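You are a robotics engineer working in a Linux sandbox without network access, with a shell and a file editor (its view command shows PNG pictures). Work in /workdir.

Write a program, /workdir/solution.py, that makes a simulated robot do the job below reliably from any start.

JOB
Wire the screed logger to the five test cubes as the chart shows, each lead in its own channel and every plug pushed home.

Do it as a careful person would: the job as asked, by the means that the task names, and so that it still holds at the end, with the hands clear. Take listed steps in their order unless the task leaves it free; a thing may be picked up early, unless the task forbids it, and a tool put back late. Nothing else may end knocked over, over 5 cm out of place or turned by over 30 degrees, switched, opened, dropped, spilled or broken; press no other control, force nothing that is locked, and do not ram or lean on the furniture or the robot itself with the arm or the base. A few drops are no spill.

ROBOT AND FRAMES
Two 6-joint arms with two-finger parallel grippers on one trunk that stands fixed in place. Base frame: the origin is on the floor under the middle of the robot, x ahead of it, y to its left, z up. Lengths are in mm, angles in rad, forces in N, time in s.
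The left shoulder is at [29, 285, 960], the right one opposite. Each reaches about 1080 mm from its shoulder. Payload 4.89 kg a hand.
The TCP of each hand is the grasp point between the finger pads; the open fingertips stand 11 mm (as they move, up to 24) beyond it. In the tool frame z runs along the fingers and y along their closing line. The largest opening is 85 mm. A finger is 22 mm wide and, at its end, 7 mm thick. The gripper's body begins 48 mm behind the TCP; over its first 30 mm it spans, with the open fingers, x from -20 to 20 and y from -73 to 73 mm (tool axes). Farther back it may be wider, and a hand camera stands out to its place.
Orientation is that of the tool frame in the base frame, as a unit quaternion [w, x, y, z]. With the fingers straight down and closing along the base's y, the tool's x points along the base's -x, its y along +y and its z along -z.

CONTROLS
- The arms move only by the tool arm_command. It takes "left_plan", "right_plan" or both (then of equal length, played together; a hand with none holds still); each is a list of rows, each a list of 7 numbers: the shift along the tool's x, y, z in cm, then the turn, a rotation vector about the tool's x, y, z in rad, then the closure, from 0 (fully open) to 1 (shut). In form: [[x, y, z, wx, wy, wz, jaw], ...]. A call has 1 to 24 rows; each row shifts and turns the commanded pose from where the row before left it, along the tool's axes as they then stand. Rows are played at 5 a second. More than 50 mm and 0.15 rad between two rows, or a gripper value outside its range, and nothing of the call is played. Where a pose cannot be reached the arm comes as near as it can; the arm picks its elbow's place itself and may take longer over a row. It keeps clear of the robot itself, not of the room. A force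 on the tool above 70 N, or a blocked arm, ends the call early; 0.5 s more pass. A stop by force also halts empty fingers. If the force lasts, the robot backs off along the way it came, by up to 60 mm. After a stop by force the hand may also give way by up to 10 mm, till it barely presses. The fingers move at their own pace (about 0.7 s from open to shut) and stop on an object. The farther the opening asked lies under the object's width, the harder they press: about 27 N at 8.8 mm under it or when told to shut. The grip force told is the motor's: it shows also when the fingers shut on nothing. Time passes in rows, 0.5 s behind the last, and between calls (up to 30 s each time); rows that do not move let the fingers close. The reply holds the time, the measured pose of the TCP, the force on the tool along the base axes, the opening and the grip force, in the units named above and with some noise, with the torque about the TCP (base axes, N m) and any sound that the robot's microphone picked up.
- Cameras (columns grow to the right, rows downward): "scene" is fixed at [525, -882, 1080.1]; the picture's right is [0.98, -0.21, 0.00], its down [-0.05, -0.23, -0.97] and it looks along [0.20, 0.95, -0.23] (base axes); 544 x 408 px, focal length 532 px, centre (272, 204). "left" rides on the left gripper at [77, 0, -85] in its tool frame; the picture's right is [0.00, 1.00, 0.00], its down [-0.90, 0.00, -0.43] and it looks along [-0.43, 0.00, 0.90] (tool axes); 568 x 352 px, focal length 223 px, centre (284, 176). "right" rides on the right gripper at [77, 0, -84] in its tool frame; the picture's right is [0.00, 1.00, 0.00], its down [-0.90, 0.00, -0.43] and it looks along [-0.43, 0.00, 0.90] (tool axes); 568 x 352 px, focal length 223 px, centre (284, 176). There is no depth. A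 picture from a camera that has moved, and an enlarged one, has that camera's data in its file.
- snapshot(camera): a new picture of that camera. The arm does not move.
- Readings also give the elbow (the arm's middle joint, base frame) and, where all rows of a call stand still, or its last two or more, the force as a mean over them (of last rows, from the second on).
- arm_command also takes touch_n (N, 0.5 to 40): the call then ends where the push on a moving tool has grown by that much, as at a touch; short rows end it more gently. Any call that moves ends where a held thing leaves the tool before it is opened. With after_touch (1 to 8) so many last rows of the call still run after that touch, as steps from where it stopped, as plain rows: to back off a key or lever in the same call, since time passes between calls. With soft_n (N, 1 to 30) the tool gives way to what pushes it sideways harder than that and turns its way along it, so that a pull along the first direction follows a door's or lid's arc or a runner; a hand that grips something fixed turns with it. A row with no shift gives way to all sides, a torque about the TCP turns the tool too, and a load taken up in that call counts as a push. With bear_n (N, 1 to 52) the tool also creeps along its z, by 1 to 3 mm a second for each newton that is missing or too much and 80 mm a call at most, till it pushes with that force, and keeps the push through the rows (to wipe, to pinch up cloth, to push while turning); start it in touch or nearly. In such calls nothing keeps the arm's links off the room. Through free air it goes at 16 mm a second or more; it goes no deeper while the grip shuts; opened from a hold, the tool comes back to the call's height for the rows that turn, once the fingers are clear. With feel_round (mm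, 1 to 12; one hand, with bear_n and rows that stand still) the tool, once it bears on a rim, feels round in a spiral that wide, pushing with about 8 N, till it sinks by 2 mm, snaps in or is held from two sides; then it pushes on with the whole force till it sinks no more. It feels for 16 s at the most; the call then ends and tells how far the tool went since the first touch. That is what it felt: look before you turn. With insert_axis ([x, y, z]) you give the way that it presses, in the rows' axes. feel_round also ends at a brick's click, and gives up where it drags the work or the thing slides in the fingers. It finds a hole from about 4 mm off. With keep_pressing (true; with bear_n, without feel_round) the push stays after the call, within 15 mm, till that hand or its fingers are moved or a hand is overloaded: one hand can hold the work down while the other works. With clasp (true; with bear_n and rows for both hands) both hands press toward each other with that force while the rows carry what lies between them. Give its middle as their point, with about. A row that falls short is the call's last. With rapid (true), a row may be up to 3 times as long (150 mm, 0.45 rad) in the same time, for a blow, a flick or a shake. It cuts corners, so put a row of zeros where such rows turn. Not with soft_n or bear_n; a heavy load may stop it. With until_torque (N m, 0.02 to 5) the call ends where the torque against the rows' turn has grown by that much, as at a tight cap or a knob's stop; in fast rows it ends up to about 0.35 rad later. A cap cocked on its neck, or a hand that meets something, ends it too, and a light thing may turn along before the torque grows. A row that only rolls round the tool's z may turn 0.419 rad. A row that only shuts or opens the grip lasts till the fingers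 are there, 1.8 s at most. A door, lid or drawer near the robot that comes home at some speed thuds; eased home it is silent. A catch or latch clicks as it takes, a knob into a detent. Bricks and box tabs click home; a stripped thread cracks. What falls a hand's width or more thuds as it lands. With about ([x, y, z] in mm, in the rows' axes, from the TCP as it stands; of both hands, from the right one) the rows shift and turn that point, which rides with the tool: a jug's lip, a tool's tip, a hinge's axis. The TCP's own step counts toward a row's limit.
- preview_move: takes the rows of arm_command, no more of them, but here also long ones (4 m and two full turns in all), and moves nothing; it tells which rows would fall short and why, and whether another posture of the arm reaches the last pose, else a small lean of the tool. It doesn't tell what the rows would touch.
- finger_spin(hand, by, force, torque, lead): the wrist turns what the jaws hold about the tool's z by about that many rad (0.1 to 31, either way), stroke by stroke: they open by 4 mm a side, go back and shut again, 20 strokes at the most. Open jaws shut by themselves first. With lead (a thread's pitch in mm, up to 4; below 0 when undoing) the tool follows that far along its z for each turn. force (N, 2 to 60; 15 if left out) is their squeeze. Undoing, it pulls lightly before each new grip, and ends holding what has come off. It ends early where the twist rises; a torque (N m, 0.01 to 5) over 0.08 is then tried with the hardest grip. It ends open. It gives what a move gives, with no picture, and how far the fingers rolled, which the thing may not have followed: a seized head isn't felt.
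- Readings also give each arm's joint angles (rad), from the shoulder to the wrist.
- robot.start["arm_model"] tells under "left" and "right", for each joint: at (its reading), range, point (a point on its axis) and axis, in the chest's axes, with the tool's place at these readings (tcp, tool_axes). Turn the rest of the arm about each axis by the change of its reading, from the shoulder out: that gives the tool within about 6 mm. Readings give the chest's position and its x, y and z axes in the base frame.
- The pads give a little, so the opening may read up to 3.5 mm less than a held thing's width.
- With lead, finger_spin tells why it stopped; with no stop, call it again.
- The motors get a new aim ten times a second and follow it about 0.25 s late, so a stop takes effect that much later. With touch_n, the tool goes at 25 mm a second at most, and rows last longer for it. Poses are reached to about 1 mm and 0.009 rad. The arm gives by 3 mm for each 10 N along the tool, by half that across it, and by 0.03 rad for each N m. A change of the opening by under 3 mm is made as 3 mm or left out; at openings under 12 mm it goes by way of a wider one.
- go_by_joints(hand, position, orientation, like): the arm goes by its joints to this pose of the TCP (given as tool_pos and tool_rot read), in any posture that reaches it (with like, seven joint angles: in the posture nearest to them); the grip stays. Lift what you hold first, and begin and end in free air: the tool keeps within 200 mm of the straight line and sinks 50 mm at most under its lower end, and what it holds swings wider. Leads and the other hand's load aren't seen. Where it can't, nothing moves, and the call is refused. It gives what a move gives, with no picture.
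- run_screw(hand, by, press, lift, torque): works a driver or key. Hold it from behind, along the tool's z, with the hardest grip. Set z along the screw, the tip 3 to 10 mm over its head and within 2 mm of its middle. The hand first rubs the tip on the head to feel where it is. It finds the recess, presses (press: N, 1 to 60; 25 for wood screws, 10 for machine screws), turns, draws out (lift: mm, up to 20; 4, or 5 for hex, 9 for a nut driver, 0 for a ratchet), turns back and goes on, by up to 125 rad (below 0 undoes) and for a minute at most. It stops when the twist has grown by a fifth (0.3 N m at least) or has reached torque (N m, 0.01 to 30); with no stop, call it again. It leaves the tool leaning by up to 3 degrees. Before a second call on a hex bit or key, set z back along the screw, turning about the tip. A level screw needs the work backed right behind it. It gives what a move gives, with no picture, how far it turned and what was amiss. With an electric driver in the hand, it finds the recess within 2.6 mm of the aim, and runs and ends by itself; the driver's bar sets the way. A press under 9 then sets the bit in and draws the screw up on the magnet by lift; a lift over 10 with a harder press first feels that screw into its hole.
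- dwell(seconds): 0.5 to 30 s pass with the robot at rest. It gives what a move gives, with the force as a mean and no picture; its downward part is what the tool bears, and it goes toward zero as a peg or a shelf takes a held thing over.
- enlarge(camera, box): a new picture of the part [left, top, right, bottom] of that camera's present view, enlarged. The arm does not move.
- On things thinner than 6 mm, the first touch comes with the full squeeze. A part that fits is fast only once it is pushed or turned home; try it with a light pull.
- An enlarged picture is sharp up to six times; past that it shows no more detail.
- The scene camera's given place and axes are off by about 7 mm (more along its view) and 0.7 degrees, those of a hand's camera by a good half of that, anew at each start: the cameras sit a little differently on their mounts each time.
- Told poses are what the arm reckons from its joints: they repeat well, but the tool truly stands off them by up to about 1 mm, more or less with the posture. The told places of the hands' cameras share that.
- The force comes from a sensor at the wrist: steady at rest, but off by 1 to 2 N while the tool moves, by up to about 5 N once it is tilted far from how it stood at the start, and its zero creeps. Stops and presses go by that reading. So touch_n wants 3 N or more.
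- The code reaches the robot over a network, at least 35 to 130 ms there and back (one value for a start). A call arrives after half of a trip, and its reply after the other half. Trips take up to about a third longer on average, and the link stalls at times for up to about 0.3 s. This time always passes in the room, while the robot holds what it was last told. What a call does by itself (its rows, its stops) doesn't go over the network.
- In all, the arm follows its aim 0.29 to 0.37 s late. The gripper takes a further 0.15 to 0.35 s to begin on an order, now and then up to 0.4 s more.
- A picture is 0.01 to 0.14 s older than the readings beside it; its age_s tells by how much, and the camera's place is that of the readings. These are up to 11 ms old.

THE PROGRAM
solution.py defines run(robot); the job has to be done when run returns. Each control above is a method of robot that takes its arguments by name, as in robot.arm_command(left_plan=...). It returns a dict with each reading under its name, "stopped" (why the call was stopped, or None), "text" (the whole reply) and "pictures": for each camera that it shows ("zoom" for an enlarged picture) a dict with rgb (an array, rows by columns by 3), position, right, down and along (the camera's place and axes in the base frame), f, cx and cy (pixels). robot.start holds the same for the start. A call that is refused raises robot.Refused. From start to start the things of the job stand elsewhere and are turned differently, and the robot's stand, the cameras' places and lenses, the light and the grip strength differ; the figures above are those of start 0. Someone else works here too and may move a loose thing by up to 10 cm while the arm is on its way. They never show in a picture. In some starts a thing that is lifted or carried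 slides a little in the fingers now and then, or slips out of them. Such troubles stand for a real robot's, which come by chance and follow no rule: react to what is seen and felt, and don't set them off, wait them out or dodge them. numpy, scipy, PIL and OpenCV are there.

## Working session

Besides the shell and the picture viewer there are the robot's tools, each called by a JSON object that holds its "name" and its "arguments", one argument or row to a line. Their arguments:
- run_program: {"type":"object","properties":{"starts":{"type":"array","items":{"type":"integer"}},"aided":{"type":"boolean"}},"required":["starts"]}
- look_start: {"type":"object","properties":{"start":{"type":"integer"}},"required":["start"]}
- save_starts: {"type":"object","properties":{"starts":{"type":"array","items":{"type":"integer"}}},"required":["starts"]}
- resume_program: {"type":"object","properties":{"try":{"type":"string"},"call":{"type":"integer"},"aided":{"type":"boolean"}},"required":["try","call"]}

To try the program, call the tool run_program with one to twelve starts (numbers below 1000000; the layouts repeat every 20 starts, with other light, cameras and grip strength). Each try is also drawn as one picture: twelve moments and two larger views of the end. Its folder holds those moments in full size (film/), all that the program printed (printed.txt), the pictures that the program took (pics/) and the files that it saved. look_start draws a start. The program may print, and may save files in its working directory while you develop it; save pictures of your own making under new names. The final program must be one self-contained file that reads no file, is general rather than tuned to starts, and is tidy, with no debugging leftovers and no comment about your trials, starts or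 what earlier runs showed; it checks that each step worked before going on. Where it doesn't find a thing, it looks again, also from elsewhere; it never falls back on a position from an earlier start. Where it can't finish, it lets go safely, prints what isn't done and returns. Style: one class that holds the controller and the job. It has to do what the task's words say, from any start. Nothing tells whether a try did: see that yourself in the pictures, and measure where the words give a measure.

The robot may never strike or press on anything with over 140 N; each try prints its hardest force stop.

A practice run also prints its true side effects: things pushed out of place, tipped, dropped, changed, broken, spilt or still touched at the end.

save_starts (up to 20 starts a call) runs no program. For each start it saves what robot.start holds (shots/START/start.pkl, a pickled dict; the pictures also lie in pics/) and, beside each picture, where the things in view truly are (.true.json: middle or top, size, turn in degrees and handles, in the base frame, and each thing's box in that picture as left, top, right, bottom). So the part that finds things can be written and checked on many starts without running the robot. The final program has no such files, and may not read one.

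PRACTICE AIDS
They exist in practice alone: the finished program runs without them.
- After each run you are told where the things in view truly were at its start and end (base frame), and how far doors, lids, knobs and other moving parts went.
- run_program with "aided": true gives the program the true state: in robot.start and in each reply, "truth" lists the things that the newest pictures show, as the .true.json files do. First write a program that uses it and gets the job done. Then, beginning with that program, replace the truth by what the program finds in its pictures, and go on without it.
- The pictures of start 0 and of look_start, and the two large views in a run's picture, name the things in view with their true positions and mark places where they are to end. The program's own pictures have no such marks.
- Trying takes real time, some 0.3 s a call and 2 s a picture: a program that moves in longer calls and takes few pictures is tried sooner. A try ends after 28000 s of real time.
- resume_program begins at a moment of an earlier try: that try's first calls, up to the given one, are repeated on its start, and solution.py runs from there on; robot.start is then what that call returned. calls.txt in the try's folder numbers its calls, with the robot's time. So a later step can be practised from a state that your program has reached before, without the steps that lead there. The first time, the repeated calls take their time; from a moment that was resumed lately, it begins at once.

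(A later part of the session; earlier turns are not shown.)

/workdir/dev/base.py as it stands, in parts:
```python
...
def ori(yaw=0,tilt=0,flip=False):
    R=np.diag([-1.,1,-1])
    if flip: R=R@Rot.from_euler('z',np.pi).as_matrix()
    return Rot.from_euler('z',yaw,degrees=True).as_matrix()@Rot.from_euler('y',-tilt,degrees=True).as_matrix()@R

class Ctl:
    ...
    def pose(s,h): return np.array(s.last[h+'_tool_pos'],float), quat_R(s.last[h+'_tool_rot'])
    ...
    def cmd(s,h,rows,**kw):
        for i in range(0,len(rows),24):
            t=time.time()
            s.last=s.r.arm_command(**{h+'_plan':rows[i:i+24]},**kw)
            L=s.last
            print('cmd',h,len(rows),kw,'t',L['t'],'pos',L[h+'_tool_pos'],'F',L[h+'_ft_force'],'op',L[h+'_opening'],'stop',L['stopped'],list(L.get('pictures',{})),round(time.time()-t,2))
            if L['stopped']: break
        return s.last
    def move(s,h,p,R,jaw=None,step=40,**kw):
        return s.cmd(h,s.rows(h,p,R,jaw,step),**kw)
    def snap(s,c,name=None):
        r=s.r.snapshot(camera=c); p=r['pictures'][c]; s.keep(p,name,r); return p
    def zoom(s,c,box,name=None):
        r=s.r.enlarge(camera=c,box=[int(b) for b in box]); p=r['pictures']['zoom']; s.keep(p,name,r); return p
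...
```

```bash
cd /workdir/runs/006_start0; grep -E "^RES|feel|heard|felt" printed.txt | cut -c1-400; tail -32 printed.txt | grep -v left | cut -c1-400
```

```text
RES 0 1.5 [[807.0, -128.0, 777.0]] [([815.0, -129.0, 776.0], -89.0, 88)] [-2.3, -0.7, -0.4]
RES 0 -1.5 [[807.0, -128.0, 774.0]] [([811.0, -127.0, 773.0], -89.0, 87)] [-2.1, -0.5, 0.4]
RES 2 0 [[807.0, -126.0, 776.0]] [([811.0, -126.0, 775.0], -89.0, 88)] [-1.6, -0.3, 0.2]
RES -2 0 [[807.0, -130.0, 775.0]] [([812.0, -129.0, 775.0], -89.0, 87)] [-1.6, 0.2, 0.7]
RES 0 2.5 [[808.0, -128.0, 777.0]] [([812.0, -128.0, 777.0], -90.0, 88)] [-1.6, -0.1, -0.8]
RES 0 -2.5 [[807.0, -128.0, 773.0]] [([811.0, -127.0, 773.0], -90.0, 87)] [-1.6, -0.2, 0.3]
RES 3 0 [[808.0, -125.0, 776.0]] [([811.0, -125.0, 775.0], -90.0, 88)] [-1.7, 0.3, 0.1]
RES 0 3.5 [[808.0, -128.0, 780.0]] [([811.0, -128.0, 779.0], -90.0, 88)] [-1.9, -0.1, 0.1]
RES 0 -3.5 [[808.0, -128.0, 771.0]] [([811.0, -128.0, 771.0], -90.0, 87)] [-1.7, -0.2, -0.2]
cmd right 5 {'bear_n': 18, 'feel_round': 5, 'insert_axis': [np.float64(-0.9396926207859083), np.float64(0.0), np.float64(0.34202014332566866)]} t 77.2 pos [813.5, -127.7, 800.8] F [-2.8, -0.2, -0.8] op 13.9 stop stopped in row 5 (right hand): it sank and bears again, or is held from two sides; the commanded pose is now the measured one [] 10.99
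RES t: 77.2
cmd right 1 {} t 54.3 pos [800.7, -127.2, 792.7] F [-1.0, 0.1, 0.3] op 13.9 stop None [] 0.53
cmd right 1 {} t 55.2 pos [801.4, -127.6, 791.6] F [-1.0, -0.2, 0.3] op 13.9 stop None [] 0.46
cmd right 10 {'touch_n': 4} t 57.1 pos [805.0, -127.9, 792.0] F [-1.7, -0.2, -0.2] op 13.9 stop stopped in row 7 (right hand): the force on the tool changed by as much as was asked; the commanded pose now lies on the row's line, as far along as the tool got [] 1.13
RES 0 -3.5 [[808.0, -128.0, 771.0]] [([811.0, -128.0, 771.0], -90.0, 87)] [-1.7, -0.2, -0.2]
cmd right 2 {} t 58.3 pos [795.1, -128.0, 792.3] F [-0.8, -0.1, 0.0] op 13.9 stop None [] 0.64
cmd right 1 {} t 59.2 pos [803.1, -124.9, 792.7] F [-0.8, -0.3, 0.2] op 13.9 stop None [] 0.55
cmd right 1 {} t 60.1 pos [803.1, -125.1, 793.7] F [-1.4, -0.1, 0.1] op 13.9 stop None [] 0.48
cmd right 5 {'bear_n': 18, 'feel_round': 5, 'insert_axis': [np.float64(-0.9396926207859083), np.float64(0.0), np.float64(0.34202014332566866)]} t 77.2 pos [813.5, -127.7, 800.8] F [-2.8, -0.2, -0.8] op 13.9 stop stopped in row 5 (right hand): it sank and bears again, or is held from two sides; the commanded pose is now the measured one [] 10.99
RES t: 77.2
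right_tool_pos: [813.5, -127.7, 800.8]
right_tool_rot: [0.137, 0.002, 0.991, -0.005]
right_ft_force: [-2.8, -0.2, -0.8]
right_mean force: [-9.4, -0.57, 0.79]
right_torque: [0.02, -0.15, -0.02]
right_opening: 13.9
right_grip_force: 26.5
right_joint angles: [0.223, 0.86, 0.0, 1.335, 2.461, 1.641, 0.22]
right_elbow: [373.1, -341.9, 1237.1]
right joints allow a turn about the tool's z of: [2.793, -3.142]
the right tool went since the first touch: [8.7, -2.5, 7.1]
chest position: [-0.0, -0.1, 960.1]
chest axes: [[1.0, 0.0, 0.0], [0.0, 1.0, 0.0], [0.0, 0.0, 1.0]]
stopped in row 5 (right hand): it sank and bears again, or is held from two sides; the commanded pose is now the measured one [{'name': 'green plug', 'centre': [783.0, -50.0, 747.0], 'size': [14.0, 14.0, 54.0], 'yaw': -84.0, 'tilt': 90, 'foot_top_z': [740.0, 755.0]}, {'name': 'green plug', 'centre': [817.0, -128.0, 780.0], 'size': [14.0, 14.0, 54.0], 'yaw': -90.0, 'tilt': 78, 'foot_top_z': [768.0,
```

```bash
cd /workdir && cat dev/base.py > solution.py; cat >> solution.py <<'EOF'
def run(robot):
    c=Ctl(robot)
    T=robot.start['truth']
    y0=np.mean([t['centre'][1] for t in T if 'plug' in t['name']])-45
    data={'truth':T}
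    def keep(name,h,p): data[name]=(p,c.pose(h))
    for h,s in (('left',1),('right',-1)):
        c.move(h,[620,s*230,1020],ori(0,30)); keep(h+'_over',h,c.snap(h))
    for h,s in (('left',1),('right',-1)):
        o='right' if s>0 else 'left'
        c.move(o,[560,-s*420,1020],ori(0,10))
        yc=np.clip(y0*s+90,40,200)*s
        views=[((740,0,900),(0,15,0)),((740,-60,900),(35,15,0)),((700,100,900),(-35,20,0)),((680,0,880),(0,45,0)),((740,0,950),(0,20,35)),((740,0,950),(0,20,-35)),((770,0,900),(0,0,0))]
        for i,(p,(yaw,tilt,roll)) in enumerate(views):
            R=ori(yaw*s,tilt)@Rot.from_euler('z',roll,degrees=True).as_matrix()
            c.move(h,[p[0],yc+s*p[1],p[2]],R); keep(f'{h}_cal{i}',h,c.snap(h))
            if i==3:
                for j,u in enumerate((100,284,468)): keep(f'{h}_lab{j}',h,c.zoom(h,[u-100,100,u+100,224]))
        c.move(h,[740,yc+s*60,930],ori(0,-15)); keep(h+'_top',h,c.snap(h))
        c.move(h,[700,y0,1100],ori(0,55)); keep(h+'_chart',h,c.snap(h)); keep(h+'_chartz',h,c.zoom(h,[154,40,414,201]))
        c.move(h,[620,s*300,1020],ori(0,30))
    data['end']=c.last['truth']
    pickle.dump(data,open('data.pkl','wb'))
EOF
sed -i "s/^            print('cmd'/            if L['stopped']: print('cmd'/" solution.py
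```

```text
(no output)
```

{"name": "run_program", "arguments": {
  "starts": [0,1,2,3,4,5,6,7,8,9],
  "aided": true
}}

```text
start 0: the program ran to its end; ended at 53 s after 52 calls; force stops 0; side effects: none; picture: runs/007_start0/film.png
truly, at the start (base frame, mm): red lead middle [640.0, 94.0, 744.0]; red plug middle [742.0, 112.0, 747.0], turned -93.0 degrees; red plug middle [734.0, 55.0, 747.0], turned -98.0 degrees; yellow lead middle [682.0, 192.0, 743.0]; yellow plug middle [760.0, 259.0, 747.0], turned -66.0 degrees; yellow plug middle [784.0, 205.0, 747.0], turned -67.0 degrees; blue lead middle [626.0, -318.0, 744.0]; blue plug middle [724.0, -285.0, 747.0], turned -87.0 degrees; blue plug middle [725.0, -345.0, 747.0], turned -89.0 degrees; green lead middle [679.0, -63.0, 743.0]; green plug middle [781.0, -50.0, 747.0], turned -99.0 degrees; green plug middle [771.0, -109.0, 747.0], turned -99.0 degrees; white lead middle [660.0, -231.0, 743.0]; white plug middle [749.0, -178.0, 747.0], turned -76.0 degrees; white plug middle [763.0, -236.0, 747.0], turned -76.0 degrees
truly, at the end (base frame, mm): red lead middle [640.0, 94.0, 744.0]; red plug middle [742.0, 112.0, 747.0], turned -93.0 degrees; red plug middle [734.0, 55.0, 747.0], turned -98.0 degrees; yellow lead middle [682.0, 192.0, 743.0]; yellow plug middle [760.0, 259.0, 747.0], turned -66.0 degrees; yellow plug middle [784.0, 205.0, 747.0], turned -67.0 degrees; blue lead middle [626.0, -318.0, 744.0]; blue plug middle [724.0, -285.0, 747.0], turned -87.0 degrees; blue plug middle [725.0, -345.0, 747.0], turned -89.0 degrees; green lead middle [679.0, -63.0, 743.0]; green plug middle [781.0, -50.0, 747.0], turned -99.0 degrees; green plug middle [771.0,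 -109.0, 747.0], turned -99.0 degrees; white lead middle [660.0, -231.0, 743.0]; white plug middle [749.0, -178.0, 747.0], turned -76.0 degrees; white plug middle [763.0, -236.0, 747.0], turned -76.0 degrees; dark stain pot middle [663.0, 515.0, 763.0], turned -90.0 degrees

start 1: the program ran to its end; ended at 58 s after 52 calls; force stops 0; side effects: none; picture: runs/007_start1/film.png
truly, at the start (base frame, mm): red lead middle [590.0, 125.0, 738.0]; red plug middle [685.0, 161.0, 747.0], turned -86.0 degrees; red plug middle [689.0, 103.0, 747.0], turned -86.0 degrees; yellow lead middle [644.0, 304.0, 743.0]; yellow plug middle [747.0, 315.0, 747.0], turned -101.0 degrees; yellow plug middle [735.0, 256.0, 747.0], turned -101.0 degrees; blue lead middle [628.0, -277.0, 744.0]; blue plug middle [717.0, -234.0, 747.0], turned -84.0 degrees; blue plug middle [735.0, -299.0, 747.0], turned -85.0 degrees; green lead middle [626.0, -22.0, 743.0]; green plug middle [727.0, -4.0, 747.0], turned -97.0 degrees; green plug middle [720.0, -63.0, 747.0], turned -97.0 degrees; white lead middle [635.0, -161.0, 743.0]; white plug middle [748.0, -143.0, 747.0], turned -95.0 degrees; white plug middle [718.0, -202.0, 747.0], turned -97.0 degrees; cement cube middle [873.0, 174.0, 775.0], turned -90.0 degrees
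truly, at the end (base frame, mm): red lead middle [590.0, 125.0, 738.0]; red plug middle [685.0, 161.0, 747.0], turned -86.0 degrees; red plug middle [689.0, 103.0, 747.0], turned -86.0 degrees; yellow lead middle [644.0, 304.0, 743.0]; yellow plug middle [747.0, 315.0, 747.0], turned -101.0 degrees; yellow plug middle [735.0, 256.0, 747.0], turned -101.0 degrees; blue lead middle [628.0, -277.0, 744.0]; blue plug middle [717.0, -234.0, 747.0], turned -84.0 degrees; blue plug middle [735.0, -299.0, 747.0], turned -85.0 degrees; green lead middle [626.0, -22.0, 743.0]; green plug middle [727.0, -4.0, 747.0], turned -97.0 degrees; green plug middle [720.0, -63.0, 747.0], turned -97.0 degrees; white lead middle [635.0, -161.0, 743.0]; white plug middle [748.0, -143.0, 747.0], turned -95.0 degrees; white plug middle [718.0, -202.0, 747.0], turned -97.0 degrees; dark stain pot middle [663.0, 565.0, 763.0], turned -90.0 degrees

start 2: the program ran to its end; ended at 54 s after 52 calls; force stops 0; side effects: none; picture: runs/007_start2/film.png
truly, at the start (base frame, mm): red lead middle [678.0, 110.0, 743.0]; red plug middle [773.0, 150.0, 747.0], turned -84.0 degrees; red plug middle [779.0, 90.0, 747.0], turned -84.0 degrees; yellow lead middle [646.0, 315.0, 743.0]; yellow plug middle [745.0, 343.0, 747.0], turned -92.0 degrees; yellow plug middle [743.0, 283.0, 747.0], turned -92.0 degrees; blue lead middle [704.0, -321.0, 743.0]; blue plug middle [789.0, -264.0, 747.0], turned -73.0 degrees; blue plug middle [807.0, -321.0, 747.0], turned -73.0 degrees; green lead middle [690.0, -38.0, 743.0]; green plug middle [781.0, 9.0, 747.0], turned -80.0 degrees; green plug middle [792.0, -49.0, 747.0], turned -80.0 degrees; white lead middle [666.0,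 -123.0, 744.0]; white plug middle [767.0, -100.0, 747.0], turned -92.0 degrees; white plug middle [762.0, -160.0, 747.0], turned -95.0 degrees; mortar cube middle [873.0, -254.0, 775.0], turned -90.0 degrees
truly, at the end (base frame, mm): red lead middle [678.0, 110.0, 743.0]; red plug middle [773.0, 150.0, 747.0], turned -84.0 degrees; red plug middle [779.0, 90.0, 747.0], turned -84.0 degrees; yellow lead middle [646.0, 315.0, 743.0]; yellow plug middle [745.0, 343.0, 747.0], turned -92.0 degrees; yellow plug middle [743.0, 283.0, 747.0], turned -92.0 degrees; blue lead middle [704.0, -321.0, 743.0]; blue plug middle [789.0, -264.0, 747.0], turned -73.0 degrees; blue plug middle [807.0, -321.0, 747.0], turned -73.0 degrees; green lead middle [690.0, -38.0, 743.0]; green plug middle [781.0, 9.0, 747.0], turned -80.0 degrees; green plug middle [792.0, -49.0, 747.0], turned -80.0 degrees; white lead middle [666.0, -123.0, 744.0]; white plug middle [767.0, -100.0, 747.0], turned -92.0 degrees; white plug middle [762.0, -160.0, 747.0], turned -95.0 degrees; dark stain pot middle [663.0, 565.0, 763.0], turned -90.0 degrees

start 3: the program ran to its end; ended at 56 s after 52 calls; force stops 0; side effects: none; picture: runs/007_start3/film.png
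truly, at the start (base frame, mm): red lead middle [703.0, 93.0, 744.0]; red plug middle [772.0, 168.0, 747.0], turned -61.0 degrees; red plug middle [808.0, 111.0, 747.0], turned -65.0 degrees; yellow lead middle [645.0, 294.0, 739.0]; yellow plug middle [740.0, 333.0, 747.0], turned -84.0 degrees; yellow plug middle [746.0, 275.0, 747.0], turned -84.0 degrees; blue lead middle [682.0, -261.0, 744.0]; blue plug middle [782.0, -239.0, 747.0], turned -94.0 degrees; blue plug middle [779.0, -299.0, 747.0], turned -94.0 degrees; green lead middle [706.0, 50.0, 744.0]; green plug middle [807.0, 21.0, 747.0], turned -122.0 degrees; green plug middle [772.0, -28.0, 747.0], turned -122.0 degrees; white lead middle [676.0, -168.0, 742.0]; white plug middle [762.0, -111.0, 747.0], turned -73.0 degrees; white plug middle [780.0, -169.0, 747.0], turned -73.0 degrees; mortar cube middle [923.0, -254.0, 775.0], turned -90.0 degrees
truly, at the end (base frame, mm): red lead middle [703.0, 93.0, 744.0]; red plug middle [772.0, 168.0, 747.0], turned -61.0 degrees; red plug middle [808.0, 111.0, 747.0], turned -65.0 degrees; yellow lead middle [645.0, 294.0, 739.0]; yellow plug middle [740.0, 333.0, 747.0], turned -84.0 degrees; yellow plug middle [746.0, 275.0, 747.0], turned -84.0 degrees; blue lead middle [682.0, -261.0, 744.0]; blue plug middle [782.0, -239.0, 747.0], turned -94.0 degrees; blue plug middle [779.0, -299.0, 747.0], turned -94.0 degrees; green lead middle [706.0, 50.0, 744.0]; green plug middle [807.0, 21.0, 747.0], turned -122.0 degrees; green plug middle [772.0, -28.0, 747.0], turned -122.0 degrees; white lead middle [676.0, -168.0, 742.0]; white plug middle [762.0, -111.0, 747.0], turned -73.0 degrees; white plug middle [780.0, -169.0, 747.0], turned -73.0 degrees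; dark stain pot middle [713.0, 565.0, 763.0], turned -90.0 degrees

start 4: the program ran to its end; ended at 56 s after 52 calls; force stops 0; side effects: none; picture: runs/007_start4/film.png
truly, at the start (base frame, mm): red lead middle [683.0, 61.0, 743.0]; red plug middle [784.0, 77.0, 747.0], turned -98.0 degrees; red plug middle [776.0, 18.0, 747.0], turned -98.0 degrees; yellow lead middle [689.0, 239.0, 743.0]; yellow plug middle [791.0, 253.0, 747.0], turned -99.0 degrees; yellow plug middle [782.0, 194.0, 747.0], turned -99.0 degrees; blue lead middle [723.0, -420.0, 743.0]; blue plug middle [825.0, -406.0, 747.0], turned -100.0 degrees; blue plug middle [815.0, -465.0, 747.0], turned -99.0 degrees; green lead middle [732.0, -78.0, 743.0]; green plug middle [825.0, -34.0, 747.0], turned -82.0 degrees; green plug middle [833.0, -93.0, 747.0], turned -82.0 degrees; white lead middle [679.0, -248.0, 743.0]; white plug middle [777.0, -217.0, 747.0], turned -89.0 degrees; white plug middle [778.0, -277.0, 747.0], turned -89.0 degrees
truly, at the end (base frame, mm): red lead middle [683.0, 61.0, 743.0]; red plug middle [784.0, 77.0, 747.0], turned -98.0 degrees; red plug middle [776.0, 18.0, 747.0], turned -98.0 degrees; yellow lead middle [689.0, 239.0, 743.0]; yellow plug middle [791.0, 253.0, 747.0], turned -99.0 degrees; yellow plug middle [782.0, 194.0, 747.0], turned -99.0 degrees; blue lead middle [723.0, -420.0, 743.0]; blue plug middle [825.0, -406.0, 747.0], turned -100.0 degrees; blue plug middle [815.0, -465.0, 747.0], turned -99.0 degrees; green lead middle [732.0, -78.0, 743.0]; green plug middle [825.0, -34.0, 747.0], turned -82.0 degrees; green plug middle [833.0, -93.0, 747.0], turned -82.0 degrees; white lead middle [679.0, -248.0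, 743.0]; white plug middle [777.0, -217.0, 747.0], turned -89.0 degrees; white plug middle [778.0, -277.0, 747.0], turned -89.0 degrees; leveller cube middle [923.0, -276.0, 775.0], turned -90.0 degrees

start 5: the program ran to its end; ended at 53 s after 52 calls; force stops 0; side effects: none; picture: runs/007_start5/film.png
truly, at the start (base frame, mm): red lead middle [666.0, 247.0, 744.0]; red plug middle [768.0, 236.0, 747.0], turned -114.0 degrees; red plug middle [744.0, 181.0, 747.0], turned -113.0 degrees; yellow lead middle [653.0, 277.0, 743.0]; yellow plug middle [722.0, 362.0, 747.0], turned -55.0 degrees; yellow plug middle [747.0, 302.0, 747.0], turned -56.0 degrees; blue lead middle [644.0, -198.0, 743.0]; blue plug middle [750.0, -195.0, 747.0], turned -102.0 degrees; blue plug middle [729.0, -250.0, 747.0], turned -108.0 degrees; green lead middle [679.0, 111.0, 743.0]; green plug middle [781.0, 112.0, 747.0], turned -106.0 degrees; green plug middle [765.0, 55.0, 747.0], turned -106.0 degrees; white lead middle [655.0, -64.0, 743.0]; white plug middle [729.0, 5.0, 747.0], turned -63.0 degrees; white plug middle [758.0, -48.0, 747.0], turned -63.0 degrees; mortar cube middle [865.0, -166.0, 775.0], turned -93.0 degrees
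truly, at the end (base frame, mm): red lead middle [666.0, 247.0, 744.0]; red plug middle [768.0, 236.0, 747.0], turned -114.0 degrees; red plug middle [744.0, 181.0, 747.0], turned -113.0 degrees; yellow lead middle [653.0, 277.0, 743.0]; yellow plug middle [722.0, 362.0, 747.0], turned -55.0 degrees; yellow plug middle [747.0, 302.0, 747.0], turned -56.0 degrees; blue lead middle [644.0, -198.0, 743.0]; blue plug middle [750.0, -195.0, 747.0], turned -102.0 degrees; blue plug middle [729.0, -250.0, 747.0], turned -108.0 degrees; green lead middle [679.0, 111.0, 743.0]; green plug middle [781.0, 112.0, 747.0], turned -106.0 degrees; green plug middle [765.0, 55.0, 747.0], turned -106.0 degrees; white lead middle [655.0, -64.0, 743.0]; white plug middle [729.0, 5.0, 747.0], turned -63.0 degrees; white plug middle [758.0, -48.0, 747.0], turned -63.0 degrees; mortar cube middle [865.0, -166.0, 775.0], turned -93.0 degrees

start 6: the program ran to its end; ended at 53 s after 52 calls; force stops 0; side effects: none; picture: runs/007_start6/film.png
truly, at the start (base frame, mm): red lead middle [646.0, -27.0, 745.0]; red plug middle [714.0, 50.0, 747.0], turned -59.0 degrees; red plug middle [743.0, 1.0, 747.0], turned -57.0 degrees; yellow lead middle [633.0, 252.0, 743.0]; yellow plug middle [735.0, 242.0, 747.0], turned -112.0 degrees; yellow plug middle [712.0, 187.0, 747.0], turned -112.0 degrees; blue lead middle [624.0, -427.0, 742.0]; blue plug middle [703.0, -361.0, 747.0], turned -67.0 degrees; blue plug middle [726.0, -416.0, 747.0], turned -67.0 degrees; green lead middle [652.0, -72.0, 743.0]; green plug middle [753.0, -89.0, 747.0], turned -116.0 degrees; green plug middle [727.0, -143.0, 747.0], turned -117.0 degrees; white lead middle [663.0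, -307.0, 743.0]; white plug middle [733.0, -235.0, 747.0], turned -57.0 degrees; white plug middle [766.0, -284.0, 747.0], turned -57.0 degrees; mortar cube middle [869.0, -359.0, 775.0], turned -92.0 degrees
truly, at the end (base frame, mm): red lead middle [646.0, -27.0, 745.0]; red plug middle [714.0, 50.0, 747.0], turned -59.0 degrees; red plug middle [743.0, 1.0, 747.0], turned -57.0 degrees; yellow lead middle [633.0, 252.0, 743.0]; yellow plug middle [735.0, 242.0, 747.0], turned -112.0 degrees; yellow plug middle [712.0, 187.0, 747.0], turned -112.0 degrees; blue lead middle [624.0, -427.0, 742.0]; blue plug middle [703.0, -361.0, 747.0], turned -67.0 degrees; blue plug middle [726.0, -416.0, 747.0], turned -67.0 degrees; green lead middle [652.0, -72.0, 743.0]; green plug middle [753.0, -89.0, 747.0], turned -116.0 degrees; green plug middle [727.0, -143.0, 747.0], turned -117.0 degrees; white lead middle [663.0, -307.0, 743.0]; white plug middle [733.0, -235.0, 747.0], turned -57.0 degrees; white plug middle [766.0, -284.0, 747.0], turned -57.0 degrees; leveller cube middle [873.0, -276.0, 775.0], turned -90.0 degrees

start 7: the program ran to its end; ended at 52 s after 52 calls; force stops 0; side effects: none; picture: runs/007_start7/film.png
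truly, at the start (base frame, mm): red lead middle [738.0, 224.0, 743.0]; red plug middle [833.0, 261.0, 747.0], turned -86.0 degrees; red plug middle [838.0, 202.0, 747.0], turned -86.0 degrees; yellow lead middle [722.0, 416.0, 743.0]; yellow plug middle [824.0, 411.0, 747.0], turned -110.0 degrees; yellow plug middle [804.0, 355.0, 747.0], turned -110.0 degrees; blue lead middle [657.0, -264.0, 741.0]; blue plug middle [745.0, -212.0, 747.0], turned -76.0 degrees; blue plug middle [759.0, -269.0, 747.0], turned -76.0 degrees; green lead middle [683.0, 0.0, 743.0]; green plug middle [793.0, 36.0, 747.0], turned -82.0 degrees; green plug middle [772.0, -41.0, 747.0], turned -96.0 degrees; white lead middle [737.0, -125.0, 743.0]; white plug middle [837.0, -100.0, 747.0], turned -89.0 degrees; white plug middle [834.0, -160.0, 747.0], turned -95.0 degrees; mortar cube middle [923.0, -204.0, 775.0], turned -90.0 degrees
truly, at the end (base frame, mm): red lead middle [738.0, 224.0, 743.0]; red plug middle [833.0, 261.0, 747.0], turned -86.0 degrees; red plug middle [838.0, 202.0, 747.0], turned -86.0 degrees; yellow lead middle [722.0, 416.0, 743.0]; yellow plug middle [824.0, 411.0, 747.0], turned -110.0 degrees; yellow plug middle [804.0, 355.0, 747.0], turned -110.0 degrees; blue lead middle [657.0, -264.0, 741.0]; blue plug middle [745.0, -212.0, 747.0], turned -76.0 degrees; blue plug middle [759.0, -269.0, 747.0], turned -76.0 degrees; green lead middle [683.0, 0.0, 743.0]; green plug middle [793.0, 36.0, 747.0], turned -82.0 degrees; green plug middle [772.0, -41.0, 747.0], turned -96.0 degrees; white lead middle [737.0, -125.0, 743.0]; white plug middle [837.0, -100.0, 747.0], turned -89.0 degrees; white plug middle [834.0, -160.0, 747.0], turned -95.0 degrees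; dark stain pot middle [713.0, 615.0, 763.0], turned -90.0 degrees

start 8: the program ran to its end; ended at 53 s after 52 calls; force stops 0; side effects: none; picture: runs/007_start8/film.png
truly, at the start (base frame, mm): red lead middle [726.0, 91.0, 743.0]; red plug middle [800.0, 162.0, 747.0], turned -63.0 degrees; red plug middle [827.0, 109.0, 747.0], turned -63.0 degrees; yellow lead middle [698.0, 236.0, 743.0]; yellow plug middle [793.0, 276.0, 747.0], turned -84.0 degrees; yellow plug middle [799.0, 216.0, 747.0], turned -84.0 degrees; blue lead middle [726.0, -253.0, 743.0]; blue plug middle [828.0, -269.0, 747.0], turned -116.0 degrees; blue plug middle [802.0, -323.0, 747.0], turned -116.0 degrees; green lead middle [724.0, 1.0, 744.0]; green plug middle [818.0, 38.0, 747.0], turned -85.0 degrees; green plug middle [826.0, -21.0, 747.0], turned -84.0 degrees; white lead middle [691.0, -180.0, 744.0]; white plug middle [786.0, -139.0, 747.0], turned -83.0 degrees; white plug middle [792.0, -198.0, 747.0], turned -82.0 degrees; felt buffer middle [783.0, 470.0, 764.0], turned -90.0 degrees
truly, at the end (base frame, mm): red lead middle [726.0, 91.0, 743.0]; red plug middle [800.0, 162.0, 747.0], turned -63.0 degrees; red plug middle [827.0, 109.0, 747.0], turned -63.0 degrees; yellow plug middle [793.0, 276.0, 747.0], turned -84.0 degrees; yellow plug middle [799.0, 216.0, 747.0], turned -84.0 degrees; blue lead middle [726.0, -253.0, 743.0]; blue plug middle [828.0, -269.0, 747.0], turned -116.0 degrees; blue plug middle [802.0, -323.0, 747.0], turned -116.0 degrees; green lead middle [724.0, 1.0, 744.0]; green plug middle [818.0, 38.0, 747.0], turned -85.0 degrees; green plug middle [826.0, -21.0, 747.0], turned -84.0 degrees; white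 lead middle [691.0, -180.0, 744.0]; white plug middle [786.0, -139.0, 747.0], turned -83.0 degrees; white plug middle [792.0, -198.0, 747.0], turned -82.0 degrees; dark stain pot middle [713.0, 515.0, 763.0], turned -90.0 degrees; felt buffer middle [783.0, 470.0, 764.0], turned -90.0 degrees

start 9: the program ran to its end; ended at 50 s after 52 calls; force stops 0; side effects: none; picture: runs/007_start9/film.png
truly, at the start (base frame, mm): red lead middle [676.0, 148.0, 743.0]; red plug middle [761.0, 205.0, 747.0], turned -73.0 degrees; red plug middle [778.0, 148.0, 747.0], turned -73.0 degrees; yellow lead middle [714.0, 306.0, 743.0]; yellow plug middle [791.0, 374.0, 747.0], turned -65.0 degrees; yellow plug middle [816.0, 320.0, 747.0], turned -65.0 degrees; blue lead middle [749.0, -265.0, 743.0]; blue plug middle [845.0, -229.0, 747.0], turned -86.0 degrees; blue plug middle [848.0, -288.0, 747.0], turned -86.0 degrees; green lead middle [710.0, 16.0, 743.0]; green plug middle [790.0, 81.0, 747.0], turned -68.0 degrees; green plug middle [813.0, 26.0, 747.0], turned -68.0 degrees; white lead middle [676.0, -99.0, 742.0]; white plug middle [762.0, -43.0, 747.0], turned -74.0 degrees; white plug middle [778.0, -100.0, 747.0], turned -74.0 degrees
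truly, at the end (base frame, mm): red lead middle [676.0, 148.0, 743.0]; red plug middle [761.0, 205.0, 747.0], turned -73.0 degrees; red plug middle [778.0, 148.0, 747.0], turned -73.0 degrees; yellow lead middle [714.0, 306.0, 743.0]; yellow plug middle [791.0, 374.0, 747.0], turned -65.0 degrees; yellow plug middle [816.0, 320.0, 747.0], turned -65.0 degrees; blue lead middle [749.0, -265.0, 743.0]; blue plug middle [845.0, -229.0, 747.0], turned -86.0 degrees; blue plug middle [848.0, -288.0, 747.0], turned -86.0 degrees; green lead middle [710.0, 16.0, 743.0]; green plug middle [790.0, 81.0, 747.0], turned -68.0 degrees; green plug middle [813.0, 26.0, 747.0], turned -68.0 degrees; white lead middle [676.0, -99.0, 742.0]; white plug middle [762.0, -43.0, 747.0], turned -74.0 degrees; white plug middle [778.0, -100.0, 747.0], turned -74.0 degrees; dark stain pot middle [713.0, 615.0, 763.0], turned -90.0 degrees
```

```bash
cd /workdir && cat > dev/show.py <<'EOF'
import sys,pickle,numpy as np,cv2
def mont(ims,cols,out,names=None,scale=1):
    h=max(i.shape[0] for i in ims); w=max(i.shape[1] for i in ims)
    W=np.zeros((h*((len(ims)+cols-1)//cols),w*cols,3),np.uint8)
    for k,i in enumerate(ims):
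        i=np.array(i)
        if i.dtype!=np.uint8: i=np.clip(i*255,0,255).astype(np.uint8)
        if i.ndim==2: i=np.dstack([i]*3)
        i=np.ascontiguousarray(i)
        if names: cv2.putText(i,str(names[k]),(3,14),0,0.5,(255,0,255),1)
        W[k//cols*h:k//cols*h+i.shape[0],k%cols*w:k%cols*w+i.shape[1]]=i
    if scale!=1: W=cv2.resize(W,None,fx=scale,fy=scale,interpolation=cv2.INTER_AREA)
    cv2.imwrite(out,W[...,::-1])
EOF
python3 - <<'EOF'
import sys; sys.path.insert(0,'/workdir/dev')
from show import *
d=pickle.load(open('/workdir/runs/007_start6/data.pkl','rb'))
ks=[k for k in d if k.startswith('right') and 'lab0' not in k and 'lab2' not in k]
mont([d[k][0]['rgb'] for k in ks],3,'/workdir/tmp/m.png',ks)
EOF
```

```text
(no output)
```

View /workdir/tmp/m.png

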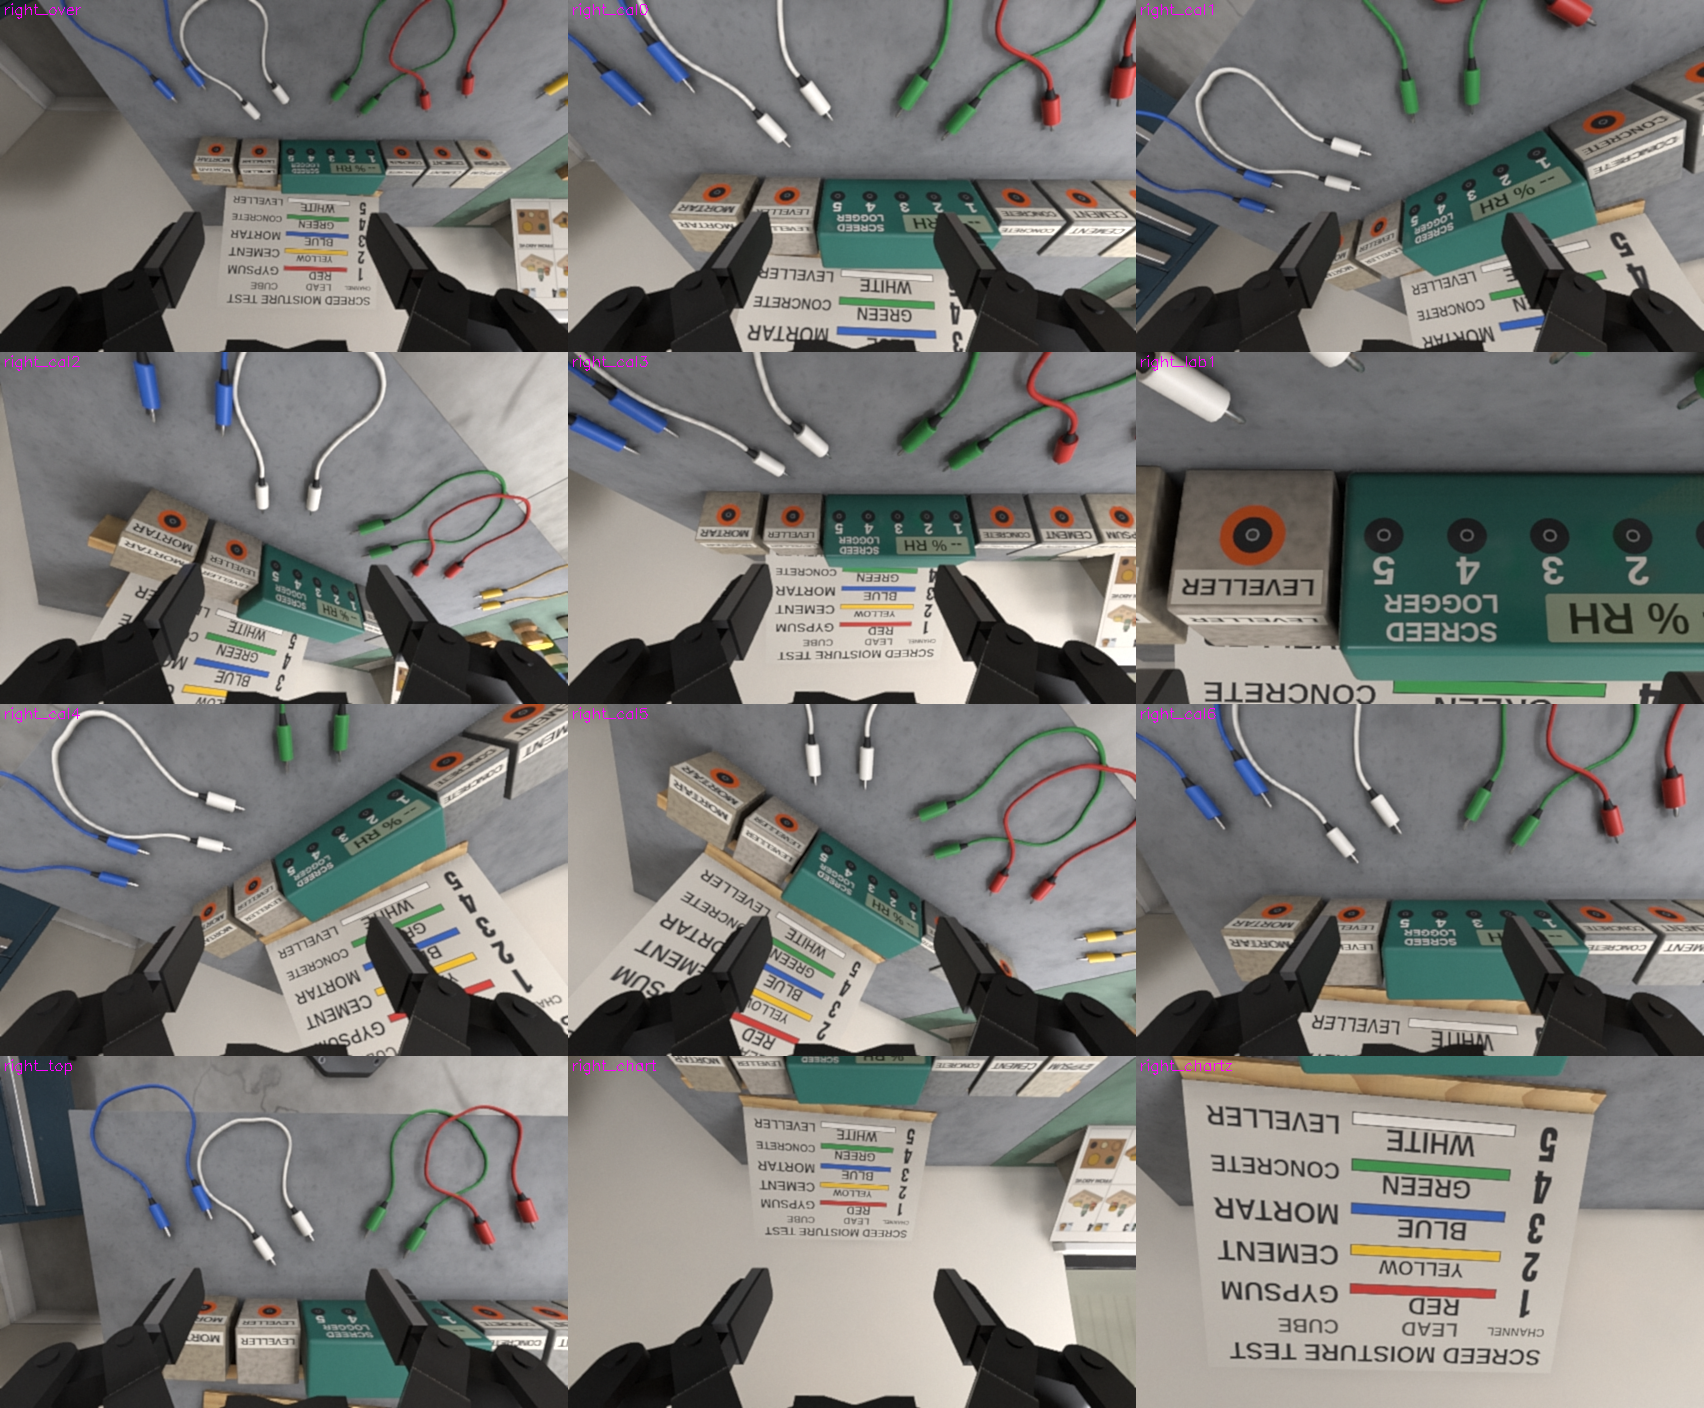

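```bash
cd /workdir && cat > dev/vis.py <<'EOF'
import numpy as np, cv2
from scipy.spatial.transform import Rotation as Rot
from scipy.optimize import least_squares
UP=np.array([0,0,1.])
class View:
    def __init__(s,p,mount=np.zeros(10)):
        s.rgb=np.asarray(p['rgb'],np.float32); s.raw=p
        s.told=np.stack([p['right'],p['down'],p['along']],1); s.told=Rot.from_matrix(s.told).as_matrix()
        s.set(mount)
    def set(s,m):
        p=s.raw
        s.pos=p['position']+s.told@m[:3]; s.R=s.told@Rot.from_rotvec(m[3:6]).as_matrix(); s.f=p['f']*(1+m[6]); s.c=np.array([p['cx'],p['cy']])-.5+m[8:10]*p['f']/222.7; s.k=m[7]
    def px(s,X):
        d=(np.asarray(X,float)-s.pos)@s.R
        n=d[...,:2]/np.maximum(d[...,2:],1e-3)
        return s.c+s.f*n*(1+s.k*(n**2).sum(-1,keepdims=True))
    def ray(s,uv):
        n=(np.asarray(uv,float)-s.c)/s.f
        d=np.concatenate([n,np.ones_like(n[...,:1])],-1)@s.R.T
        return d
    def sample(s,X,img=None):
        uv=s.px(X).astype(np.float32)
        return cv2.remap(s.rgb if img is None else img,uv[...,0],uv[...,1],cv2.INTER_LINEAR)
    def inside(s,X,m=2):
        uv=s.px(X); h,w=s.rgb.shape[:2]
        return (uv[...,0]>m)&(uv[...,0]<w-1-m)&(uv[...,1]>m)&(uv[...,1]<h-1-m)
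def face_grid(c,yaw,ys,zs):
    side=np.array([np.sin(yaw),-np.cos(yaw),0])
    return c+ys[None,:,None]*side+zs[:,None,None]*UP
def orange(rgb):
    r,g,b=np.moveaxis(rgb,-1,0)
    return np.minimum(r-g,2*(g-b))/(r+30)
def rough_rings(v):
    o=orange(v.rgb); m=(o>0.25).astype(np.uint8)
    n,lab,st,_=cv2.connectedComponentsWithStats(cv2.dilate(m,np.ones((2,2),np.uint8)))
    out=[]
    for i in range(1,n):
        if st[i,4]<25: continue
        ys,xs=np.nonzero((lab==i)&(m>0))
        best=None
        ray=v.ray([xs.mean(),ys.mean()])
        if ray[0]<0.2: continue
        P=v.ray(np.stack([xs,ys],1)); P=P/P[:,:1]
        c=P.mean(0); rms=np.sqrt(((P-c)**2).sum(1).mean())
        X=v.pos+c*12.4/rms
        r=socket(v,X,0,True,10)
        if r: out.append((r[0],r[1]))
    return out
def socket(v,X,yaw,cube,search=8,res=0.5):
    T=19 if cube else 13
    a=np.arange(-T-search,T+search+.01,res); G=face_grid(X,yaw,a,-a)
    if not v.inside(G[len(a)//2,len(a)//2],8): return None
    im=v.sample(G); t=np.arange(-T,T+.01,res); r=np.hypot(*np.meshgrid(t,t))
    blur=max(res,np.linalg.norm(X-v.pos)/v.f)
    def disc(R): return 1/(1+np.exp(np.clip((r-R)/blur*2,-30,30)))
    if cube: f=im[...,0]-.5*im[...,1]-.5*im[...,2]; tp=disc(15)-disc(9)
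    else: f=im[...,1]-.6*im[...,0]; tp=-disc(9)
    s=cv2.matchTemplate(f.astype(np.float32),tp.astype(np.float32),cv2.TM_CCOEFF_NORMED)
    i,j=np.unravel_index(s.argmax(),s.shape)
    if min(i,j)<1 or max(i,j)>len(s)-2: return None
    di=.5*(s[i-1,j]-s[i+1,j])/(s[i-1,j]-2*s[i,j]+s[i+1,j]); dj=.5*(s[i,j-1]-s[i,j+1])/(s[i,j-1]-2*s[i,j]+s[i,j+1])
    return face_grid(X,yaw,np.array([(j+dj)*res-search]),-np.array([(i+di)*res-search]))[0,0],s[i,j]
def tri(vs,uvs):
    A=np.zeros((3,3)); b=np.zeros(3)
    for v,uv in zip(vs,uvs):
        d=v.ray(uv); d/=np.linalg.norm(d); M=np.eye(3)-np.outer(d,d); A+=M; b+=M@v.pos
    return np.linalg.solve(A,b)
EOF
cat > dev/t1.py <<'EOF'
import sys,pickle; sys.path.insert(0,'/workdir/dev')
from vis import *
np.set_printoptions(precision=2,suppress=True,linewidth=200)
for s in range(10):
    d=pickle.load(open(f'/workdir/runs/007_start{s}/data.pkl','rb'))
    V={k:View(v[0]) for k,v in d.items() if 'cal' in k or 'over' in k or 'top' in k}
    rs=[sorted([r for r in rough_rings(V[h+'_over']) if r[1]>.6],key=lambda r:-r[0][1]) for h in ('left','right')]
    if s<2: print(rs)
    if len(rs[0])!=5 or len(rs[1])!=5: print(s,'bad',[len(r) for r in rs]); continue
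    vs=[V['left_over'],V['right_over']]
    P=[tri(vs,[v.px(r[0]) for v,r in zip(vs,pair)]) for pair in zip(*rs)]
    mid=(P[2]+P[3])/2
    P=np.array(P+[mid+[0,38*k,0] for k in (2,1,0,-1,-2)])
    M={'left':np.zeros(10),'right':np.zeros(10)}
    for it in range(2):
        obs=[]
        for k,v in V.items():
            for i,X in enumerate(P):
                r=socket(v,X,0,i<5,12 if it==0 else 4)
                if r and r[1]>0.8: obs.append((k,i,v.px(r[0])))
        def res(x,pri):
            for k,v in V.items(): v.set(x[:10] if k[0]=='l' else x[10:20])
            Q=x[20:].reshape(-1,3)
            e=np.concatenate([V[k].px(Q[i])-uv for k,i,uv in obs])/0.3
            return np.r_[e,x[:20]/np.tile(pri,2)]
        pri=np.array([3,3,3,.006,.006,.006,.01,.01,1e-4,1e-4])
        r=least_squares(res,np.r_[M['left'],M['right'],P.ravel()],args=(pri,),loss='soft_l1',x_scale=np.r_[pri,pri,np.ones(30)])
        e=res(r.x,pri)[:-20]*.3; M={'left':r.x[:10],'right':r.x[10:20]}; P=r.x[20:].reshape(-1,3)
    sc=[1,1,1,57.3,57.3,57.3,100,100,1,1]
    print(s,len(obs),'rms',e.std().round(3),(M['left']*sc)[:8],(M['right']*sc)[:8])
    print('   x',P[:,0],'z',P[:,2],'dy',np.diff(P[5:,1]))
EOF
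python3 dev/t1.py
```

```text
[[(array([870.02, 204.53, 754.57]), np.float32(0.92609787)), (array([889.55, 111.36, 737.83]), np.float32(0.85591)), (array([887.45,  20.98, 739.18]), np.float32(0.86284953))], [(array([ 894.56, -226.63,  719.01]), np.float32(0.83474576)), (array([ 851.39, -320.27,  754.33]), np.float32(0.9280797))]]
0 bad [3, 2]
[[(array([857.22, 250.56, 758.14]), np.float32(0.94807583)), (array([886.39, 163.32, 733.29]), np.float32(0.8907318)), (array([893.84,  70.97, 727.  ]), np.float32(0.85984015)), (array([ 839.48, -257.57,  773.69]), np.float32(0.94560033))], [(array([856.34, 273.63, 762.32]), np.float32(0.94825757)), (array([865.42, 202.66, 755.02]), np.float32(0.94492155)), (array([858.91, 112.26, 760.96]), np.float32(0.9658066)), (array([ 853.14, -175.38,  767.33]), np.float32(0.9673693)), (array([ 846.08, -255.34,  773.59]), np.float32(0.9739455))]]
1 bad [4, 5]
2 bad [5, 3]
3 bad [1, 3]
4 bad [3, 3]
5 bad [5, 2]
6 bad [0, 2]
7 bad [5, 3]
8 bad [4, 5]
9 142 rms 0.276 [ 0.09  2.11  5.08 -0.03  0.43 -0.07 -0.2  -0.09] [-3.03 -1.53 -1.27 -0.2   0.14 -0.34  0.12  0.06]
   x [878.03 888.16 888.1  888.22 888.17 888.38 888.28 888.36 888.45 888.38] z [775.9  775.87 775.93 775.96 776.01 775.81 775.9  775.89 775.68 775.81] dy [-38.01 -38.09 -38.03 -37.97]
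```

```bash
cd /workdir && python3 - <<'EOF'
import re
s=open('dev/vis.py').read()
a=s.index('def orange'); b=s.index('def socket')
s=s[:a]+'''def orange(rgb):
    r,g,b=np.moveaxis(rgb,-1,0)
    return (r-g-np.maximum(0,b-g)*2)/(r+30)
def rough_rings(v):
    o=cv2.GaussianBlur(orange(v.rgb),(0,0),3)
    pk=(o==cv2.dilate(o,np.ones((13,13))))&(o>0.08)
    out=[]
    for y,x in zip(*np.nonzero(pk)):
        ray=v.ray([x,y])
        if ray[0]<0.2: continue
        best=None
        for d in np.geomspace(200,800,36):
            r=socket(v,v.pos+ray*d,0,True,12,1.)
            if r and (best is None or r[1]>best[1]): best=r
        if best and best[1]>.7 and all(np.linalg.norm(v.px(best[0])-v.px(o_[0]))>5 for o_ in out): out.append(best)
    return out
'''+s[b:]
open('dev/vis.py','w').write(s)
s=open('dev/t1.py').read()
s=s.replace("if s<2: print(rs)","print([[(int(r[0][0]),int(r[0][1]),round(float(r[1]),2)) for r in q] for q in rs])").replace("r[1]>.6","r[1]>.8")
open('dev/t1.py','w').write(s)
EOF
time python3 dev/t1.py
```

```text
[[(850, 205, 0.95), (850, 123, 0.95), (852, 40, 0.95), (848, -241, 0.96)], [(857, 228, 0.95), (861, 149, 0.95), (857, 63, 0.94), (857, -227, 0.94), (842, -318, 0.94)]]
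0 bad [4, 5]
[[(848, 250, 0.95), (847, 170, 0.95), (849, 89, 0.95), (846, -187, 0.95), (845, -267, 0.94)], [(832, 239, 0.96), (847, 180, 0.97), (851, 105, 0.98), (836, -177, 0.97), (836, -254, 0.97)]]
1 149 rms 0.167 [ 0.25 -2.96 -2.44 -0.29  0.28  0.02 -0.04 -0.1 ] [ 1.47 -3.28 -2.09  0.19  0.06  0.21  0.08  0.16]
   x [836.76 836.98 836.8  836.99 836.99 836.92 837.03 837.15 837.1  837.16] z [774.48 774.37 774.52 774.47 774.55 774.48 774.47 774.33 774.37 774.36] dy [-37.95 -37.89 -37.83 -37.9 ]
[[(837, 251, 0.98), (851, 171, 0.97), (851, 90, 0.97), (850, -188, 0.97), (837, -249, 0.97)], [(845, 269, 0.96), (849, 193, 0.96), (846, 108, 0.97), (847, -175, 0.96), (847, -256, 0.96)]]
2 148 rms 0.349 [-1.39 -1.87  2.58  0.08  0.16  0.54 -0.51 -0.37] [ 2.57  0.46  4.64 -0.16 -0.52 -0.02 -0.58 -0.27]
   x [839.11 839.19 839.2  838.82 838.54 839.36 839.43 839.22 839.15 839.25] z [776.16 776.09 775.84 776.32 776.58 775.81 775.67 775.8  776.01 775.84] dy [-38.28 -38.29 -38.09 -38.42]
[[(911, 249, 0.93), (911, 166, 0.92), (911, 83, 0.93), (909, -203, 0.94), (907, -284, 0.94)], [(908, 270, 0.95), (911, 191, 0.95), (911, 109, 0.94), (909, -179, 0.94), (894, -260, 0.94)]]
3 139 rms 0.162 [ 3.61  1.57 -1.8  -0.03  0.   -0.21 -0.03 -0.26] [ 4.06  1.97 -1.03  0.07  0.07  0.17 -0.16 -0.34]
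   x [888.62 888.52 888.58 888.18 887.97 888.66 888.57 888.72 888.65 888.58] z [775.7  775.49 775.41 775.51 775.56 775.25 775.26 775.19 775.18 775.16] dy [-38.24 -38.17 -38.1  -38.31]
[[(911, 150, 0.95), (911, 68, 0.95), (910, -12, 0.94), (910, -294, 0.95)], [(909, 175, 0.96), (910, 93, 0.96), (893, 0, 0.95), (909, -279, 0.95), (891, -367, 0.95)]]
4 bad [4, 5]
[[(852, 356, 0.97), (854, 275, 0.97), (854, 194, 0.97), (854, -86, 0.97), (825, -151, 0.97)], [(846, 288, 0.96), (846, 209, 0.96), (848, -68, 0.96), (833, -160, 0.96)]]
5 bad [5, 4]
[[(860, 147, 0.93), (861, 62, 0.94), (858, -19, 0.94), (861, -314, 0.94)], [(848, 165, 0.96), (845, 81, 0.95), (859, 11, 0.94), (845, -279, 0.94), (844, -365, 0.94)]]
6 bad [4, 5]
[[(888, 298, 0.96), (889, 218, 0.95), (890, 137, 0.96), (890, -145, 0.96), (875, -209, 0.96)], [(911, 340, 0.95), (913, 259, 0.96), (913, 175, 0.95), (911, -115, 0.95), (895, -199, 0.95)]]
7 142 rms 0.167 [ 4.41  6.48  6.51 -0.39  0.23  0.08  0.21 -0.25] [-0.64 -0.08 -2.01  0.01 -0.47 -0.14 -0.1  -0.27]
   x [888.24 888.24 888.44 888.92 888.85 888.79 888.86 889.09 889.1  889.19] z [775.3  775.18 775.08 774.6  774.71 774.74 774.69 774.51 774.42 774.32] dy [-38.25 -38.21 -38.04 -38.28]
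[[(912, 197, 0.96), (912, 115, 0.95), (912, 33, 0.96), (911, -253, 0.96), (910, -335, 0.96)], [(908, 213, 0.97), (895, 119, 0.96), (896, 41, 0.96), (894, -234, 0.97), (894, -312, 0.97)]]
8 144 rms 0.174 [ 0.41 -0.25 -4.31  0.21  0.28 -0.17 -0.31 -0.09] [ 5.94  1.28 -6.17 -0.18  0.13  0.19  0.01 -0.09]
   x [888.93 888.86 888.81 887.98 887.7  888.96 888.82 888.72 888.45 888.46] z [775.02 774.97 774.83 775.13 775.28 774.51 774.63 774.73 774.9  774.84] dy [-38.16 -38.11 -37.96 -38.07]
[[(889, 310, 0.97), (894, 220, 0.97), (892, 140, 0.96), (892, -139, 0.97), (892, -219, 0.96)], [(878, 309, 0.96), (900, 238, 0.96), (900, 158, 0.97), (897, -120, 0.97), (897, -200, 0.97)]]
9 142 rms 0.275 [ 0.09  2.11  5.08 -0.03  0.43 -0.07 -0.2  -0.09] [-3.03 -1.53 -1.27 -0.2   0.14 -0.34  0.12  0.06]
   x [878.03 888.16 888.1  888.22 888.17 888.38 888.28 888.36 888.45 888.38] z [775.9  775.87 775.93 775.96 776.01 775.81 775.9  775.89 775.68 775.81] dy [-38.01 -38.09 -38.03 -37.97]
real	0m35.363s
user	0m42.914s
sys	0m0.092s
```

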